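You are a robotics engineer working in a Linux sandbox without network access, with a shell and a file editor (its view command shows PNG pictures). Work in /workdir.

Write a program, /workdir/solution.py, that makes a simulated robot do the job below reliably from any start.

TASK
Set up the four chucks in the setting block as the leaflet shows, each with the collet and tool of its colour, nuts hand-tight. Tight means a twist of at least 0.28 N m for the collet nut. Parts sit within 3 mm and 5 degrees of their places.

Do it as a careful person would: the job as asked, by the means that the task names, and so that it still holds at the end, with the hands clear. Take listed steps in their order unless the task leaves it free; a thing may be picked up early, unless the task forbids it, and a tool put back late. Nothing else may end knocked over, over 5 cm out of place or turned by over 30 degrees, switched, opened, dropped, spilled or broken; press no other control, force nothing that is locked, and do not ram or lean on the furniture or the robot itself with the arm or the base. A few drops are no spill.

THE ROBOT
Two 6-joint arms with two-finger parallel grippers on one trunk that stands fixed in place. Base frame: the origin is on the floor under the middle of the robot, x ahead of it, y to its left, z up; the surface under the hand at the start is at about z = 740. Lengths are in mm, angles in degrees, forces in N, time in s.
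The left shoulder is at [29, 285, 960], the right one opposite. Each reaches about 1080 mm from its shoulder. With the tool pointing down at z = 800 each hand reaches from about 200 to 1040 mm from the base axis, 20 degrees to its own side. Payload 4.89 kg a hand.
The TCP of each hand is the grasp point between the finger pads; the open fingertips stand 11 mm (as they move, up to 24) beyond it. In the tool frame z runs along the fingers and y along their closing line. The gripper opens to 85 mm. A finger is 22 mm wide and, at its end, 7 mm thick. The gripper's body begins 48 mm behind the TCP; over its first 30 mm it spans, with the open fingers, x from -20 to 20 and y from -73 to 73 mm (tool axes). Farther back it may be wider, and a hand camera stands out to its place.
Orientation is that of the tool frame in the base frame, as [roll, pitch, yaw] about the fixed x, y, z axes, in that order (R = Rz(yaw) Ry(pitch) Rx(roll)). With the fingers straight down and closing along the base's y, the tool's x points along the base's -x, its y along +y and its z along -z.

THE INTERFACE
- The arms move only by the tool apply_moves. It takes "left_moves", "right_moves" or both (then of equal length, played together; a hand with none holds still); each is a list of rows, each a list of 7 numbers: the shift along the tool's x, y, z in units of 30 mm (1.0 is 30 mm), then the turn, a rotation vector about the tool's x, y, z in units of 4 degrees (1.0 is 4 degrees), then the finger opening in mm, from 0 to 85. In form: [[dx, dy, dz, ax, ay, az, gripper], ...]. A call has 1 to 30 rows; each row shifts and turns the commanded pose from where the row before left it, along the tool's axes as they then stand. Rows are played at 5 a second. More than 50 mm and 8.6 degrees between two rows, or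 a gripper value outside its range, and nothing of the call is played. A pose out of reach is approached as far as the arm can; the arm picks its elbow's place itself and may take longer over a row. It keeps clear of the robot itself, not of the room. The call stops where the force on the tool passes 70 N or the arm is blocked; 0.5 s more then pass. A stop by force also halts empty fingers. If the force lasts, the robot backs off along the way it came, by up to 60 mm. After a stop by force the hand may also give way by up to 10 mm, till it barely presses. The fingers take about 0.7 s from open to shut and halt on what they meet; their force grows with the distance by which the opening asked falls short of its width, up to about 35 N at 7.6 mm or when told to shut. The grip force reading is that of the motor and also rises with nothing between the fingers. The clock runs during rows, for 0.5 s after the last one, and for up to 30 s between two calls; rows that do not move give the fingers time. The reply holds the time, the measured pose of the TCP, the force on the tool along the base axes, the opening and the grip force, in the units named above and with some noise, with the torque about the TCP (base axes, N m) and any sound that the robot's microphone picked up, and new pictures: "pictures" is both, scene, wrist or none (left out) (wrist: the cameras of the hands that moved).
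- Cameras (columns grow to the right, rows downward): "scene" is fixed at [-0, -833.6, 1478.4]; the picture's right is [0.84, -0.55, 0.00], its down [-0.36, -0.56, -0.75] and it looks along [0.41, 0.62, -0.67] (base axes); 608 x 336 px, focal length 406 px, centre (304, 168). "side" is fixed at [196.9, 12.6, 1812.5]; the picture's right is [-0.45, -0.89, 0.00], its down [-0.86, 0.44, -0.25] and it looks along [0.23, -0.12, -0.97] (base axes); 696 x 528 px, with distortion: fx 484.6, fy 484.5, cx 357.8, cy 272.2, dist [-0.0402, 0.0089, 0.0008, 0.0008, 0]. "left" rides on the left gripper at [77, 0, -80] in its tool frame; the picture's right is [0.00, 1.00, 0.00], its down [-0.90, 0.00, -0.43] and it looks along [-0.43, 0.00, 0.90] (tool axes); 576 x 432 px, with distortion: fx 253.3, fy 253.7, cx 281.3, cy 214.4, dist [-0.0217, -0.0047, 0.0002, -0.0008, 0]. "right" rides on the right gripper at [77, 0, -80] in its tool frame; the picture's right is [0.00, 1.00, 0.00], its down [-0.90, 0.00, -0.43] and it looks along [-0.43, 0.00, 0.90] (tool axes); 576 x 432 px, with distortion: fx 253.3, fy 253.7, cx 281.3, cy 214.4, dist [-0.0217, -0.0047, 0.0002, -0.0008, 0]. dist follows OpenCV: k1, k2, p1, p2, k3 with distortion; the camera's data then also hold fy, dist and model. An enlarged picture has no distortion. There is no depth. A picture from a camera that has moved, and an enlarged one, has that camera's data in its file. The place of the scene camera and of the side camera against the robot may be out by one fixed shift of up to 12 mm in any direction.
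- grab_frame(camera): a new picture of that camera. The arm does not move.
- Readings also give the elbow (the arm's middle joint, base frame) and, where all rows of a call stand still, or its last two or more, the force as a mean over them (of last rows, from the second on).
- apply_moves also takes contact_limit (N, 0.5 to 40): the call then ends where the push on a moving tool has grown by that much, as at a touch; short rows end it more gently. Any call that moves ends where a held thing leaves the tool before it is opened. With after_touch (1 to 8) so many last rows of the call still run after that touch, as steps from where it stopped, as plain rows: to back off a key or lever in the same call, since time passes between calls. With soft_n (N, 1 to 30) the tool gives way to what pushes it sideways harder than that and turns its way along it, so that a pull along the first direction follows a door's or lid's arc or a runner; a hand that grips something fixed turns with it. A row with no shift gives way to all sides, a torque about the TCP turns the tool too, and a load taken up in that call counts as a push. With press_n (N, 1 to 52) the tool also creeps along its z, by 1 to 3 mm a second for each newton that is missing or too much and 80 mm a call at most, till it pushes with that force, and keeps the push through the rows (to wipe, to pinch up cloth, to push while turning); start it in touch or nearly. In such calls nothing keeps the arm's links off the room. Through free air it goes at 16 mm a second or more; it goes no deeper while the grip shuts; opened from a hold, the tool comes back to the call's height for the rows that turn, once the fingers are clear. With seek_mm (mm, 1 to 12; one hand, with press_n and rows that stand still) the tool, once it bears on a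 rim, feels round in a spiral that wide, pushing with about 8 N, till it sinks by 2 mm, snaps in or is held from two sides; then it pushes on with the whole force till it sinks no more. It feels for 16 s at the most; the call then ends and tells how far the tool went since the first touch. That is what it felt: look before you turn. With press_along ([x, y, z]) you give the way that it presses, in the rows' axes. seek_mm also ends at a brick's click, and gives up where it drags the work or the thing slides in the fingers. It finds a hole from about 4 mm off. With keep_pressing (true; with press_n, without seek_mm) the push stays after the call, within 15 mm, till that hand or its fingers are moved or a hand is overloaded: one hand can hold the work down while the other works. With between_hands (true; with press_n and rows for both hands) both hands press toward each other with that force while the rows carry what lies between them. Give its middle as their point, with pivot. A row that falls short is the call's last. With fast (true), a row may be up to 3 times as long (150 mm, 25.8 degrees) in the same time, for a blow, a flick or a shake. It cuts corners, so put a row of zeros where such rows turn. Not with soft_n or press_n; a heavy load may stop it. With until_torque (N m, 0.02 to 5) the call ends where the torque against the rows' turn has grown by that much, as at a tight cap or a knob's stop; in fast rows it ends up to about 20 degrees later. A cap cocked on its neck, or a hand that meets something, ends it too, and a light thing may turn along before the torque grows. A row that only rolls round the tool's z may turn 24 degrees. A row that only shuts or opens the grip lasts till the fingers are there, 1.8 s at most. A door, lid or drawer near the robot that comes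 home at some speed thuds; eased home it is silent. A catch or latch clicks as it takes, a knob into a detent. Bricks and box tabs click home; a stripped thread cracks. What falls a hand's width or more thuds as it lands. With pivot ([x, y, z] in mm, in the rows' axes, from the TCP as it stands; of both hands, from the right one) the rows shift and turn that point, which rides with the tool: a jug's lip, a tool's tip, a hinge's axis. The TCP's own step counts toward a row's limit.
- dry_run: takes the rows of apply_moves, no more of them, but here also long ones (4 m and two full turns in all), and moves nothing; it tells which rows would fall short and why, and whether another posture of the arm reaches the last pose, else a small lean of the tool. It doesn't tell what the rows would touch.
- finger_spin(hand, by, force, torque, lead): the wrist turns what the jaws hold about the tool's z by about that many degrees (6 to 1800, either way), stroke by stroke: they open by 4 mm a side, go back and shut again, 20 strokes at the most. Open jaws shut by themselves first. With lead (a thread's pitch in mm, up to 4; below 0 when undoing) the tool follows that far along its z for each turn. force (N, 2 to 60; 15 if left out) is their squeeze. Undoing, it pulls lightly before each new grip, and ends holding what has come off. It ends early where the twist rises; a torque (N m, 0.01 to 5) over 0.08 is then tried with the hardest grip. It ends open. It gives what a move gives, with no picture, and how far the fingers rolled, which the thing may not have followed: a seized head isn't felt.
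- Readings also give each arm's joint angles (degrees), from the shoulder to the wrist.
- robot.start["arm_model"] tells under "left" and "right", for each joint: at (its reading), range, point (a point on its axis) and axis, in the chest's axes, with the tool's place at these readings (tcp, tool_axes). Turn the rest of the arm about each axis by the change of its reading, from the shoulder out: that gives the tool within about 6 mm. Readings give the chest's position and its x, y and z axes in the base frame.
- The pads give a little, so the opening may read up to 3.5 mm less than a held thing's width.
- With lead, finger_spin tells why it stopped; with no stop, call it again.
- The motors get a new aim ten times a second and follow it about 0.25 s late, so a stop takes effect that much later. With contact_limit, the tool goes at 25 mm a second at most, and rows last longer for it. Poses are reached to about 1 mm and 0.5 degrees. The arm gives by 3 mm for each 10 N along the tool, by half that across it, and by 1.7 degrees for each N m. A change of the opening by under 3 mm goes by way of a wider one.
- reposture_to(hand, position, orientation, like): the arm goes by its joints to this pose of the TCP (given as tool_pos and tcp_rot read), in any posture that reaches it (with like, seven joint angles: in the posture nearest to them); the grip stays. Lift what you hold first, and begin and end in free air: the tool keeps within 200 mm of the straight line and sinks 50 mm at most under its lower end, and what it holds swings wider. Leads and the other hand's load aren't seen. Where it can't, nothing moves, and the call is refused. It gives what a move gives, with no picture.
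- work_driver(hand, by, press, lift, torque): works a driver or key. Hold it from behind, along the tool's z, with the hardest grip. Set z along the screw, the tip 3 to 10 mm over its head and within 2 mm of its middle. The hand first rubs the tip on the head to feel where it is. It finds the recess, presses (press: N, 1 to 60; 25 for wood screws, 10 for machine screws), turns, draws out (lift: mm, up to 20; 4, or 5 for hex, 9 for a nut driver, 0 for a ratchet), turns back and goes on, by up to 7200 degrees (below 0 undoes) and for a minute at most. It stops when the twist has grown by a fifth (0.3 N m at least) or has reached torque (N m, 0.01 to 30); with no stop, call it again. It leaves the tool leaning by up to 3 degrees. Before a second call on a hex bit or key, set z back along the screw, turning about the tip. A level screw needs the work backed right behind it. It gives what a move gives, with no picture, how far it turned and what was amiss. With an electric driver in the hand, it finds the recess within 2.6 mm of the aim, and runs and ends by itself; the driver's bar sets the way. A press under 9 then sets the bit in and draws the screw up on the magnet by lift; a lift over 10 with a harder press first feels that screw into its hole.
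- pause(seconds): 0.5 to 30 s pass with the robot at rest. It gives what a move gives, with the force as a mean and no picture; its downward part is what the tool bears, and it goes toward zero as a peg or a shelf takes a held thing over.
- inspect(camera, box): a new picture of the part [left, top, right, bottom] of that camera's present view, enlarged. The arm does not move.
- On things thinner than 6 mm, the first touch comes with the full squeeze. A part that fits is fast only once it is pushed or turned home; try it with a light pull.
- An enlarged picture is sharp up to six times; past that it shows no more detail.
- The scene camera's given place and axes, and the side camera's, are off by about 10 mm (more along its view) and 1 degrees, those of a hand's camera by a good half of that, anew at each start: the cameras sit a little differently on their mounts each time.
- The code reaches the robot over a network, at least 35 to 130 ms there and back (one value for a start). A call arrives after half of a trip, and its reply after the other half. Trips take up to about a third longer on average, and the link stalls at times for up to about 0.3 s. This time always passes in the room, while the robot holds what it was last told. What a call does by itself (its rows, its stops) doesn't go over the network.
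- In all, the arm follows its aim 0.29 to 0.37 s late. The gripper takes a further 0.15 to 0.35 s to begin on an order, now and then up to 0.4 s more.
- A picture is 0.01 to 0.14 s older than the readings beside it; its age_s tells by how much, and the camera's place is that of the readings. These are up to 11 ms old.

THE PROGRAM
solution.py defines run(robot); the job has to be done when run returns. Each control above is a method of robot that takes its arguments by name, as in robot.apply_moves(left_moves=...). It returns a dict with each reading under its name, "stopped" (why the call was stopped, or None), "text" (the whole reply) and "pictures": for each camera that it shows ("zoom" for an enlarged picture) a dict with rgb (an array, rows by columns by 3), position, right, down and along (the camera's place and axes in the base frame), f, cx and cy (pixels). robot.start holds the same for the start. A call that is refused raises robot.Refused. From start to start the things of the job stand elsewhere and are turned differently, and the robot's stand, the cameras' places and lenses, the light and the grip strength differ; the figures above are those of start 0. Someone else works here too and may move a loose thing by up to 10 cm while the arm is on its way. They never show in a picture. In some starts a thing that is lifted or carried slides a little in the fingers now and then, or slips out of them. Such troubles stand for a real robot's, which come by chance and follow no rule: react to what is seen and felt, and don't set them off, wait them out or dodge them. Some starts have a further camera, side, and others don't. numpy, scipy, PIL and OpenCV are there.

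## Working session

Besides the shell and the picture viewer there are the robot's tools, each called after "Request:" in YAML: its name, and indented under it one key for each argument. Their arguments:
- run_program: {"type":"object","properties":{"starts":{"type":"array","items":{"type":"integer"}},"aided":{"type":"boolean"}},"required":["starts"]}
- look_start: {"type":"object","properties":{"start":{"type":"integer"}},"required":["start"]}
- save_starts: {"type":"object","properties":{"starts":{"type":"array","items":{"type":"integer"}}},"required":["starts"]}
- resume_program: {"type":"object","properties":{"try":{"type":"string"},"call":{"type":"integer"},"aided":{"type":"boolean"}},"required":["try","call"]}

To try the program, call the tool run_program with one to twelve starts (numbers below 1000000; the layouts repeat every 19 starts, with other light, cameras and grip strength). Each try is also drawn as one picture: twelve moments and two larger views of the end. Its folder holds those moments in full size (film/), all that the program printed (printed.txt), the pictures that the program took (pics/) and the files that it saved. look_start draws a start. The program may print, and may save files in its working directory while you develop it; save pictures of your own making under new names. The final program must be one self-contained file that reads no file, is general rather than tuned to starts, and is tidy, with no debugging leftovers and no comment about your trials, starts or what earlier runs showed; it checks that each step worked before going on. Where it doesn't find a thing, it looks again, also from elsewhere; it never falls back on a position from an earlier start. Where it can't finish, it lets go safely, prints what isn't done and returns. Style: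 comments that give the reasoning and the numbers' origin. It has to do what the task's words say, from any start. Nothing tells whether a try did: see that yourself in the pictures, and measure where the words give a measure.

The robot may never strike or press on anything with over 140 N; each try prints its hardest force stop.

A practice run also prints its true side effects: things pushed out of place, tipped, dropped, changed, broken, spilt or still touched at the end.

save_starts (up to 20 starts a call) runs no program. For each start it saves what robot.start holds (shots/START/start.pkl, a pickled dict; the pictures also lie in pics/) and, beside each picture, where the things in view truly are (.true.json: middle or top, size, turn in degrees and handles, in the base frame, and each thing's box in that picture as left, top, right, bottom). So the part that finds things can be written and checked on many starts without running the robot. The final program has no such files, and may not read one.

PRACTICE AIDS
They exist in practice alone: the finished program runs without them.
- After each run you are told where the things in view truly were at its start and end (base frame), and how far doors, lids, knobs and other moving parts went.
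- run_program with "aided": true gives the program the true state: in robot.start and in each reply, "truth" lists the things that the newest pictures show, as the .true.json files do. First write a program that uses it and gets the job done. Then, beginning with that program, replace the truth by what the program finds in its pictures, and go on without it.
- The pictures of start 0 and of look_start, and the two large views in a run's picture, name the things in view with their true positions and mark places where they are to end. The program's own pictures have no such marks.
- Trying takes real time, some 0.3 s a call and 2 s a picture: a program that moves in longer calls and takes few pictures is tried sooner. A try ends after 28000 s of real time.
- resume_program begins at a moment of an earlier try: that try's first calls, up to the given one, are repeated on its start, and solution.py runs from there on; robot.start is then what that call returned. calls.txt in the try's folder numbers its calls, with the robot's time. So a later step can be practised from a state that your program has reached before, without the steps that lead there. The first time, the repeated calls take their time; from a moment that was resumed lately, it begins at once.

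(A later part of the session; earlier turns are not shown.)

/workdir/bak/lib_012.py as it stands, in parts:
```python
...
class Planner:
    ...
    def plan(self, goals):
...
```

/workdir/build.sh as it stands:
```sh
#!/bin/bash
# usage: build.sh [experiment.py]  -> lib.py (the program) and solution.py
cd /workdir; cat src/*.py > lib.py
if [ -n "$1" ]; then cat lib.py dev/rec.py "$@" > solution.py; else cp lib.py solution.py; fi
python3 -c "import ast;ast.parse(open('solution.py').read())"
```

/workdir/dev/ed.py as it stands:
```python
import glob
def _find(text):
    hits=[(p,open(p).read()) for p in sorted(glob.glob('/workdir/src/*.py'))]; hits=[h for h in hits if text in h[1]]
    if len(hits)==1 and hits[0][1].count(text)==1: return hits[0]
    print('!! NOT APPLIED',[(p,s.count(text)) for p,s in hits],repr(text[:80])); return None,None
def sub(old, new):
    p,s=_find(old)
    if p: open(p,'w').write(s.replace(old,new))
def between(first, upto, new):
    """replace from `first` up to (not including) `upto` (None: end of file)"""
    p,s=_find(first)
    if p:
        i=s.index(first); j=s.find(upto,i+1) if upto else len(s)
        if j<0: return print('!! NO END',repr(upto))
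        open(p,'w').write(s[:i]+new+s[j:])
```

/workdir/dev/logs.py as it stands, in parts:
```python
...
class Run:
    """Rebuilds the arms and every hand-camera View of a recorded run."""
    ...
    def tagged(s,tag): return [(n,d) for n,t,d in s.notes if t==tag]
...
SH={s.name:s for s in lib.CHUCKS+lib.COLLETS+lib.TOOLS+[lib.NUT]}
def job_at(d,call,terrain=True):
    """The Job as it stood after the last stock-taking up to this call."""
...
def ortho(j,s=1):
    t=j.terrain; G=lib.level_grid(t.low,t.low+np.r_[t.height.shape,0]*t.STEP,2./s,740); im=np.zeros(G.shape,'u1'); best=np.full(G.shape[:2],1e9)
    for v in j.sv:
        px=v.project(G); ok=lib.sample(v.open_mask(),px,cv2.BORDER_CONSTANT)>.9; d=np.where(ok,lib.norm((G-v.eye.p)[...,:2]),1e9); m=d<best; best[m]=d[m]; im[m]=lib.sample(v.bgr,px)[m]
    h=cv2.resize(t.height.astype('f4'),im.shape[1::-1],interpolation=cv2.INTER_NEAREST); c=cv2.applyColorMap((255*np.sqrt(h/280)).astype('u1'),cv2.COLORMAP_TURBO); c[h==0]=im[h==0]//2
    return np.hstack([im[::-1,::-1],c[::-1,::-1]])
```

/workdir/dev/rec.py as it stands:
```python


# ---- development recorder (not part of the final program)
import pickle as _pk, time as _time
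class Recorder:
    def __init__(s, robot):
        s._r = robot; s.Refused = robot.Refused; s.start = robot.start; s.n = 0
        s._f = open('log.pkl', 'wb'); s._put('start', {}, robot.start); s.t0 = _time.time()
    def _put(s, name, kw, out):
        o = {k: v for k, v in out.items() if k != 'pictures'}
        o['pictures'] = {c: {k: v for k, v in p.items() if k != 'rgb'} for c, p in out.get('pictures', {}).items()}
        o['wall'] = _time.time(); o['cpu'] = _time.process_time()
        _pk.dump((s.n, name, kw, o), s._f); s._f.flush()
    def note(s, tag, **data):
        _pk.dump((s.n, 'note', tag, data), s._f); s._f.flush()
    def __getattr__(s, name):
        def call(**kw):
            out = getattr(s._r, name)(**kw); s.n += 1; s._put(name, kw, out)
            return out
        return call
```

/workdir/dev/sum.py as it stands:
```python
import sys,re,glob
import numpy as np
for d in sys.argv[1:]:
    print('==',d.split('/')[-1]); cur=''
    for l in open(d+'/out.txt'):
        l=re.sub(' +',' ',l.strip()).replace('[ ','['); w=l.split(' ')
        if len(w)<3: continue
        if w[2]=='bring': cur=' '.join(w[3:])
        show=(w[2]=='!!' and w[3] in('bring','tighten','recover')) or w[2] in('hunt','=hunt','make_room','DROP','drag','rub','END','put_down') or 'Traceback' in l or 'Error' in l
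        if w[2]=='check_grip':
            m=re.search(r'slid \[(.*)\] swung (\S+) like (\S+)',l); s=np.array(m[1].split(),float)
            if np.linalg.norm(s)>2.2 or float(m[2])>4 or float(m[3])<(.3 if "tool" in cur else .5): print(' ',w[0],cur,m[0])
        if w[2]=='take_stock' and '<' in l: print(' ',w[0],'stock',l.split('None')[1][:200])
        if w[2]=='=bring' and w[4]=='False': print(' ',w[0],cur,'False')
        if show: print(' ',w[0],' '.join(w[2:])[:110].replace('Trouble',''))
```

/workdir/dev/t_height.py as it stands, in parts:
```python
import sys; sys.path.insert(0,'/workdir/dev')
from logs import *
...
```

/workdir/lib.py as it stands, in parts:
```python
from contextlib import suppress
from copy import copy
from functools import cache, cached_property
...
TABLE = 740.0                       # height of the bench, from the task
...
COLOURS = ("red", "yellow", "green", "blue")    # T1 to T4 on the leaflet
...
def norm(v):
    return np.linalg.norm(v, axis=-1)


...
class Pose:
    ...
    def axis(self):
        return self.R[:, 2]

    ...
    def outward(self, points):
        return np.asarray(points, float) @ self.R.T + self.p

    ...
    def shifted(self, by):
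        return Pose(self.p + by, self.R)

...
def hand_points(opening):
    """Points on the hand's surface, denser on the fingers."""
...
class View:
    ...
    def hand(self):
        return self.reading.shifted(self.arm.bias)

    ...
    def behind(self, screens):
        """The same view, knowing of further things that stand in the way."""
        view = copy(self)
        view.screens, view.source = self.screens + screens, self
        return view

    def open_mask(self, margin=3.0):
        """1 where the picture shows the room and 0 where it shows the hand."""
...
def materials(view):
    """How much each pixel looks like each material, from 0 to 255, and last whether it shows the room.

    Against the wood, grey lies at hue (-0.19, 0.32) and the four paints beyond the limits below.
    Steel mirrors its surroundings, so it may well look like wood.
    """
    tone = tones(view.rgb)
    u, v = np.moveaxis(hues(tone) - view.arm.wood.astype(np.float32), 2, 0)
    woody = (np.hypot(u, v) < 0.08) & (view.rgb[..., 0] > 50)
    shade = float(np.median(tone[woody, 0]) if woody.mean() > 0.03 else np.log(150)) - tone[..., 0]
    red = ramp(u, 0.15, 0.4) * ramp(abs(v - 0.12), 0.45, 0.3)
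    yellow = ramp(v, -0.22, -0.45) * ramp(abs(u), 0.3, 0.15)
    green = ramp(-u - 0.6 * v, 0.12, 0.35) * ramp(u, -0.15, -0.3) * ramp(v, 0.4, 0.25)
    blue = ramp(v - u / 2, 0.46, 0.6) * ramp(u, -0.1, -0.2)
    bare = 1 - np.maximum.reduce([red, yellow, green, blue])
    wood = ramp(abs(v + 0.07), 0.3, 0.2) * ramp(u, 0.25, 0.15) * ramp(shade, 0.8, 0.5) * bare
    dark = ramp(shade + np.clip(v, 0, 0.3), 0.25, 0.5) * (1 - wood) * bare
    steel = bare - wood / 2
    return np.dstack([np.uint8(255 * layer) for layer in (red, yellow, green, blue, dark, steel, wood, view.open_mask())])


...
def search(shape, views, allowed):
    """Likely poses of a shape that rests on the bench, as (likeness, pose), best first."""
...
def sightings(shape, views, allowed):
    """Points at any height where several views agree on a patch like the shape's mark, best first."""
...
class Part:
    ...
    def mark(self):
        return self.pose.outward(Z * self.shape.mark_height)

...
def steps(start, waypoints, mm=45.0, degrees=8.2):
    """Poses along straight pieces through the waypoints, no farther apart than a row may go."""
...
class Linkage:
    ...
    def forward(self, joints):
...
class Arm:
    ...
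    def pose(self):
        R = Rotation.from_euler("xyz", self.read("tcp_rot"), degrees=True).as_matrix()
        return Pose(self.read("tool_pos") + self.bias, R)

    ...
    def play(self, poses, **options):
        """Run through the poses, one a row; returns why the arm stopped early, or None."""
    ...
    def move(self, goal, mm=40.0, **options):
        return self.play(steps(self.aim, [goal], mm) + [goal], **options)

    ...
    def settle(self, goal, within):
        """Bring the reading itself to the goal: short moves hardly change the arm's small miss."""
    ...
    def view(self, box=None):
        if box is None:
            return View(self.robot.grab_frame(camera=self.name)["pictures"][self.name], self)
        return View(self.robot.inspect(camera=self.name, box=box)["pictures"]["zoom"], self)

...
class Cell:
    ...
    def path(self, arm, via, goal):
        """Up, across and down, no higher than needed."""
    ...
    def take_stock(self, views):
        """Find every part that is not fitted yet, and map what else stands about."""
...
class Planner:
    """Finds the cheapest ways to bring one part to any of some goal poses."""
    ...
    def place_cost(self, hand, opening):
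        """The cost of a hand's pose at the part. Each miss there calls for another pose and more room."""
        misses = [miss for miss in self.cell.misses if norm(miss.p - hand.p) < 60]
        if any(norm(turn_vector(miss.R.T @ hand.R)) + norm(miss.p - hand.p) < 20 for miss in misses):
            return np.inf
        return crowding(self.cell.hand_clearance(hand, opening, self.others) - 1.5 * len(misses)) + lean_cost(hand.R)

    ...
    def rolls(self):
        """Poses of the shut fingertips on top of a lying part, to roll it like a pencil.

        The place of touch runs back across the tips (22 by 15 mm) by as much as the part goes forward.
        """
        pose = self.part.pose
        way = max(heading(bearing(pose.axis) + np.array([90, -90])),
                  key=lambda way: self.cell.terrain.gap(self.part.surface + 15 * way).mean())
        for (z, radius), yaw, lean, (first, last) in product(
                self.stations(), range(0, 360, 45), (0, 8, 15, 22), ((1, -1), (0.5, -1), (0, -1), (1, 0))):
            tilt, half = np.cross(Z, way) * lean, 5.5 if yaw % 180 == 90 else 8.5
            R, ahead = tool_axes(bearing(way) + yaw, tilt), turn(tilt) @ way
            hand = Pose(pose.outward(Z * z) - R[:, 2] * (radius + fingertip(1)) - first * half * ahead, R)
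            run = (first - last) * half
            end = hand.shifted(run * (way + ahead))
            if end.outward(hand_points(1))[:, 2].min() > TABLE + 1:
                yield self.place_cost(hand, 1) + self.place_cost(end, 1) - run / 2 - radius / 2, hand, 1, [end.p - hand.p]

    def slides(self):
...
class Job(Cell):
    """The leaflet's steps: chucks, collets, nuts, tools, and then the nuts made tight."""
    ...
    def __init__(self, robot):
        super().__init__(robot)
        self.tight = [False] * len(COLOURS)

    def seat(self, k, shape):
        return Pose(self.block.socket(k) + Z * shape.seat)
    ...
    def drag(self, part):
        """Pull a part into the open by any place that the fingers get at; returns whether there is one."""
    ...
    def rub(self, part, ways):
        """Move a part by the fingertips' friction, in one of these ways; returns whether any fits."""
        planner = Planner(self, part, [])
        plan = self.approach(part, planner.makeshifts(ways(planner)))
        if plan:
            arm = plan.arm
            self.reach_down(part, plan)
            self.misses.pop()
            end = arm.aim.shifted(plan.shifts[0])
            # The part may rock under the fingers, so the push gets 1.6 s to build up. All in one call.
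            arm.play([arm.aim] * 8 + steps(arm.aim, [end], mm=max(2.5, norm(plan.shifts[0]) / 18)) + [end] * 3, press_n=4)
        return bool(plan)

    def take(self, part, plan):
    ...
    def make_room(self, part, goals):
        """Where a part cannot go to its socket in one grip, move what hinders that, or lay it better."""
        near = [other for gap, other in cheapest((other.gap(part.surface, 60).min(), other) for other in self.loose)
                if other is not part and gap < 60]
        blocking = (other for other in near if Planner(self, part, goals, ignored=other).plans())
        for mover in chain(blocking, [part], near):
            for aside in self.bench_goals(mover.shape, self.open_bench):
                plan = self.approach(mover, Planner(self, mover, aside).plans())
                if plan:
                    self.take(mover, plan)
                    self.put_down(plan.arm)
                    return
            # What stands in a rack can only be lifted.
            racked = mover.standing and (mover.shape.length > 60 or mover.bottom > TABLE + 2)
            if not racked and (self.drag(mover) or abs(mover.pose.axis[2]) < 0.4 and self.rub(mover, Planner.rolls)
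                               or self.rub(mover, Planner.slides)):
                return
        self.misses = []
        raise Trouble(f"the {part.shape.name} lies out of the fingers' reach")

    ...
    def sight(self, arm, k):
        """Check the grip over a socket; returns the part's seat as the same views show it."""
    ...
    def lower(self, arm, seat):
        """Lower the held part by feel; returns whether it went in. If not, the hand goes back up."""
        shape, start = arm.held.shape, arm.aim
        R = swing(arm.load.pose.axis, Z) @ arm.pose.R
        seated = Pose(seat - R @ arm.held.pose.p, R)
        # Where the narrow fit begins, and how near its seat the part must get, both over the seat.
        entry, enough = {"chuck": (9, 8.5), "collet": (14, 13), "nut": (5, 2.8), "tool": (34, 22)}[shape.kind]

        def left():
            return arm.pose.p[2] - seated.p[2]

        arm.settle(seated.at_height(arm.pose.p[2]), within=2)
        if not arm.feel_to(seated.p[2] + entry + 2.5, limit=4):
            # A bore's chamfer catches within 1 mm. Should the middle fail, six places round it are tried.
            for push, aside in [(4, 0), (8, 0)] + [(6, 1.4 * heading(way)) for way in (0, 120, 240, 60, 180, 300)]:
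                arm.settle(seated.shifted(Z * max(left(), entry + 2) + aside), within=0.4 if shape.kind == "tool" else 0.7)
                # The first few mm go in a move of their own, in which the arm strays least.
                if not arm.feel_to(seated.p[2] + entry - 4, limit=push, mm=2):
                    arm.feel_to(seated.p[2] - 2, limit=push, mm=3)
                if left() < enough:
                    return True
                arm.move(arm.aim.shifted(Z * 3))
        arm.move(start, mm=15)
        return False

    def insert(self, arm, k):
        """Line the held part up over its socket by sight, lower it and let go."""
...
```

```bash
cd /workdir && cat > /tmp/e.py <<'E'
import sys; sys.path.insert(0,'/workdir/dev')
from ed import *
sub('''from contextlib import suppress
''','''"""Set up four tool chucks in their setting block: chuck, collet, nut and tool, then the nuts tight.

The block is found first and serves to calibrate both hand cameras. Every part is a turned shape
with a known profile, so it is found by its colour and located by fitting that profile to edges.
A grip is chosen together with the pose for letting go, so that a lying part is stood up on the way.
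Each part is lined up by sight, lowered by feel and checked by sight. Whenever a step does not end
as meant, the hands are freed, the bench is surveyed anew and the step is planned again.

Lengths are in mm, angles in degrees, forces in N and torques in N m.
"""
from contextlib import suppress
''')
sub('''    return np.dstack([np.uint8(255 * layer) for layer in (red, yellow, green, blue, dark, steel, wood, view.open_mask())])''',
'''    layers = red, yellow, green, blue, dark, steel, wood, view.open_mask()
    return np.dstack([np.uint8(255 * layer) for layer in layers])''')
sub('''            if end.outward(hand_points(1))[:, 2].min() > TABLE + 1:
                yield self.place_cost(hand, 1) + self.place_cost(end, 1) - run / 2 - radius / 2, hand, 1, [end.p - hand.p]
''','''            if abs(pose.axis[2]) < 0.4 and end.outward(hand_points(1))[:, 2].min() > TABLE + 1:
                cost = self.place_cost(hand, 1) + self.place_cost(end, 1) - run / 2 - radius / 2
                yield cost, hand, 1, [end.p - hand.p]
''')
sub('''by as much as the part goes forward.
''','''by as much as the part goes forward.
        Leaning by much over 20 degrees, they would only slide off.
''')
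sub('''            end = arm.aim.shifted(plan.shifts[0])
            # The part may rock under the fingers, so the push gets 1.6 s to build up. All in one call.
            arm.play([arm.aim] * 8 + steps(arm.aim, [end], mm=max(2.5, norm(plan.shifts[0]) / 18)) + [end] * 3, press_n=4)
        return bool(plan)
''','''            shift = plan.shifts[0]
            way = steps(arm.aim, [arm.aim.shifted(shift)], mm=max(2.5, norm(shift) / 18))
            # The part may rock under the fingers, so the push gets 1.6 s to build up.
            arm.play([arm.aim] * 8 + way + way[-1:] * 3, press_n=4)
        return bool(plan)

    def nudge(self, part):
        """Drag, roll or slide a part; each time that it has not budged, the next of these comes first."""
        means = [lambda: self.drag(part), lambda: self.rub(part, Planner.rolls), lambda: self.rub(part, Planner.slides)]
        first = sum(norm(part.mark - mark) < 5 for mark in self.nudged) % len(means)
        self.nudged.append(part.mark)
        return any(move() for move in means[first:] + means[:first])
''')
sub('''            if not racked and (self.drag(mover) or abs(mover.pose.axis[2]) < 0.4 and self.rub(mover, Planner.rolls)
                               or self.rub(mover, Planner.slides)):
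''','''            if not racked and self.nudge(mover):
''')
sub('''        self.tight = [False] * len(COLOURS)
''','''        self.tight = [False] * len(COLOURS)
        self.nudged = []        # where parts lay that had to be brought into the open
''')
sub('''                arm.settle(seated.shifted(Z * max(left(), entry + 2) + aside), within=0.4 if shape.kind == "tool" else 0.7)
''','''                poised = seated.shifted(Z * max(left(), entry + 2) + aside)
                arm.settle(poised, within=0.4 if shape.kind == "tool" else 0.7)
''')
E
python3 /tmp/e.py; ./build.sh; awk 'length>120{print FILENAME": "FNR": "length}' src/*.py; cp lib.py bak/lib_022.py
(timeout 550 python3 dev/t_plan.py runs/019_start24[7-9] runs/019_start25[0-6] > /tmp/p1.txt 2>&1 &); timeout 550 python3 dev/t_plan.py runs/019_start25[78] runs/015_start24[0236] runs/014_start22[2456] > /tmp/p2.txt 2>&1; sleep 20; cat /tmp/p1.txt /tmp/p2.txt
```

```text
start247 38s
start248 31s
start249 | green chuck(L) ROOM: nut grip l15@45 y45 43s
start250 48s
start251 33s
start252 32s
start253 29s
start254 32s
start255 31s
start257 32s
start258 | green collet(L) ROOM: nut grip l0@109 y0 | blue tool l0@47 y0 g3 33s
start240 | yellow collet l15@-0 y0 g4 31s
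start242 33s
start243 37s
start246 37s
start222 | MISSING blue tool 28s
start224 | nut l0@174 y-120 g5 31s
start225 27s
start226 36s
```

```bash
cd /workdir && cat > dev/t_stock.py <<'E'
import sys;sys.path.insert(0,'dev')
from logs import *
from lib import *
cv2.setNumThreads(1)
ex=[]
Job.examine=lambda j,p: ex.append((p.shape.name,p.mark.round())) and False
for d in sys.argv[1:]:
    d,_,c=d[5:].partition(':'); rr=Run('/workdir/runs/'+d); r,j=job_at(d,int(c) if c else rr.tagged('state')[0][0],False); old=j.loose; j.loose=[]; ex.clear()
    j.take_stock(j.sv)
    print(d,len(j.loose),[s.name for s in j.missing],ex,'moved',[p.shape.name for p in j.loose if not any(q.shape is p.shape and norm(q.mark-p.mark)<3 for q in old)],flush=True)
E
python3 dev/t_stock.py runs/014_start222 runs/019_start25[0-3] runs/019_start256:1139 runs/019_start255:1494 runs/019_start255:1696
```

```text
014_start222 15 ['blue tool'] [('blue tool', array([ 654., -127.,  783.]))] moved []
019_start250 16 [] [] moved []
019_start251 16 [] [] moved []
019_start252 16 [] [] moved []
019_start253 16 [] [] moved []
019_start256 2 ['green tool'] [('green tool', array([ 532., -111.,  892.])), ('green tool', array([636., -91., 795.])), ('green tool', array([629., -82., 844.]))] moved []
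019_start255 0 ['yellow tool'] [('yellow tool', array([402., -14., 747.])), ('yellow tool', array([233., 308., 917.])), ('yellow tool', array([480., -82., 881.])), ('yellow tool', array([402., -26., 747.]))] moved []
019_start255 0 ['yellow tool'] [('yellow tool', array([224., 274., 916.])), ('yellow tool', array([ 318., -111.,  755.])), ('yellow tool', array([479., -80., 884.]))] moved []
```

```bash
cd /workdir && python3 dev/sum.py runs/014_start222 | cut -c1-200 | head -30; grep -n "take <blue tool" runs/014_start222/out.txt | cut -c1-200; cat > /tmp/a.py <<'E'
import sys;sys.path.insert(0,'dev')
from logs import *
from lib import *
r,j=job_at('014_start222',130)
sh=SH['blue tool']
around=[v.behind([j.block]) for v in j.sv]
for s,p in search(sh,around,j.on_bench): print(s,p.p,p.axis)
print(sightings(sh,[v.behind(j.loose) for v in j.sv],j.on_bench))
cv2.imwrite('v/p.png',ortho(j,2)[:,:1360])
E
python3 /tmp/a.py
```

```text
== 014_start222
  98 hunt blue tool [24]
  107 =hunt -> False cpu3
  107 stock  15: <yellow chuck [441.2 112.8 747.8] t78.4@5> cpu17
  121 0 red chuck slid [0.9 0.4 -2.1] swung 0.1 like 0.73
  249 1 yellow chuck slid [0.6 0.3 1.4] swung 27.1 like 0.84
  589 !! bring ('the blue tool is nowhere to be seen')
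  775 END cpu 73 wall 2920
0.214427182370434 [ 292.83 -370.31  752.4 ] [-0.54  0.84 -0.04]
[array([ 677.01, -136.84,  818.  ]), array([ 710.75, -200.55,  899.  ]), array([ 655.52, -126.  ,  794.  ])]
```

View /workdir/v/p.png

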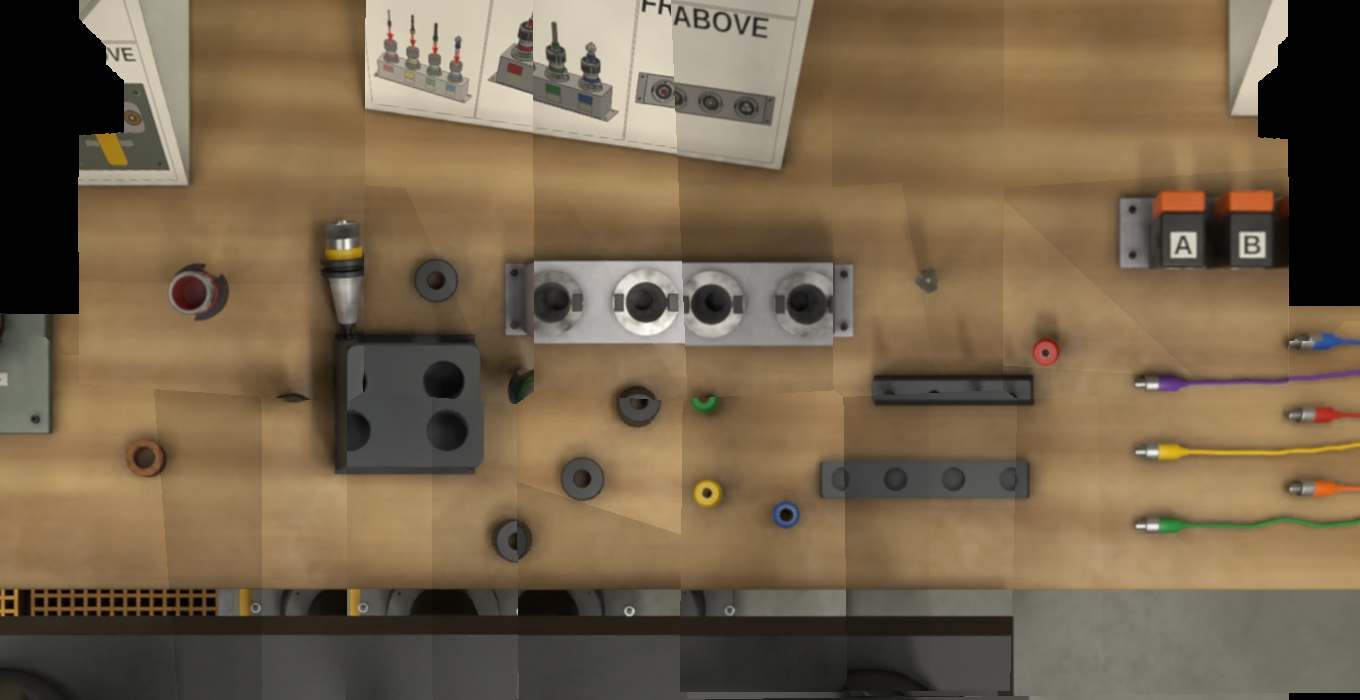

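```bash
cd /workdir && ./build.sh dev/trace.py dev/inject.py && df -h /workdir | tail -1
```

```text
/dev/vda        252G  7.6G   74G  10% /
```

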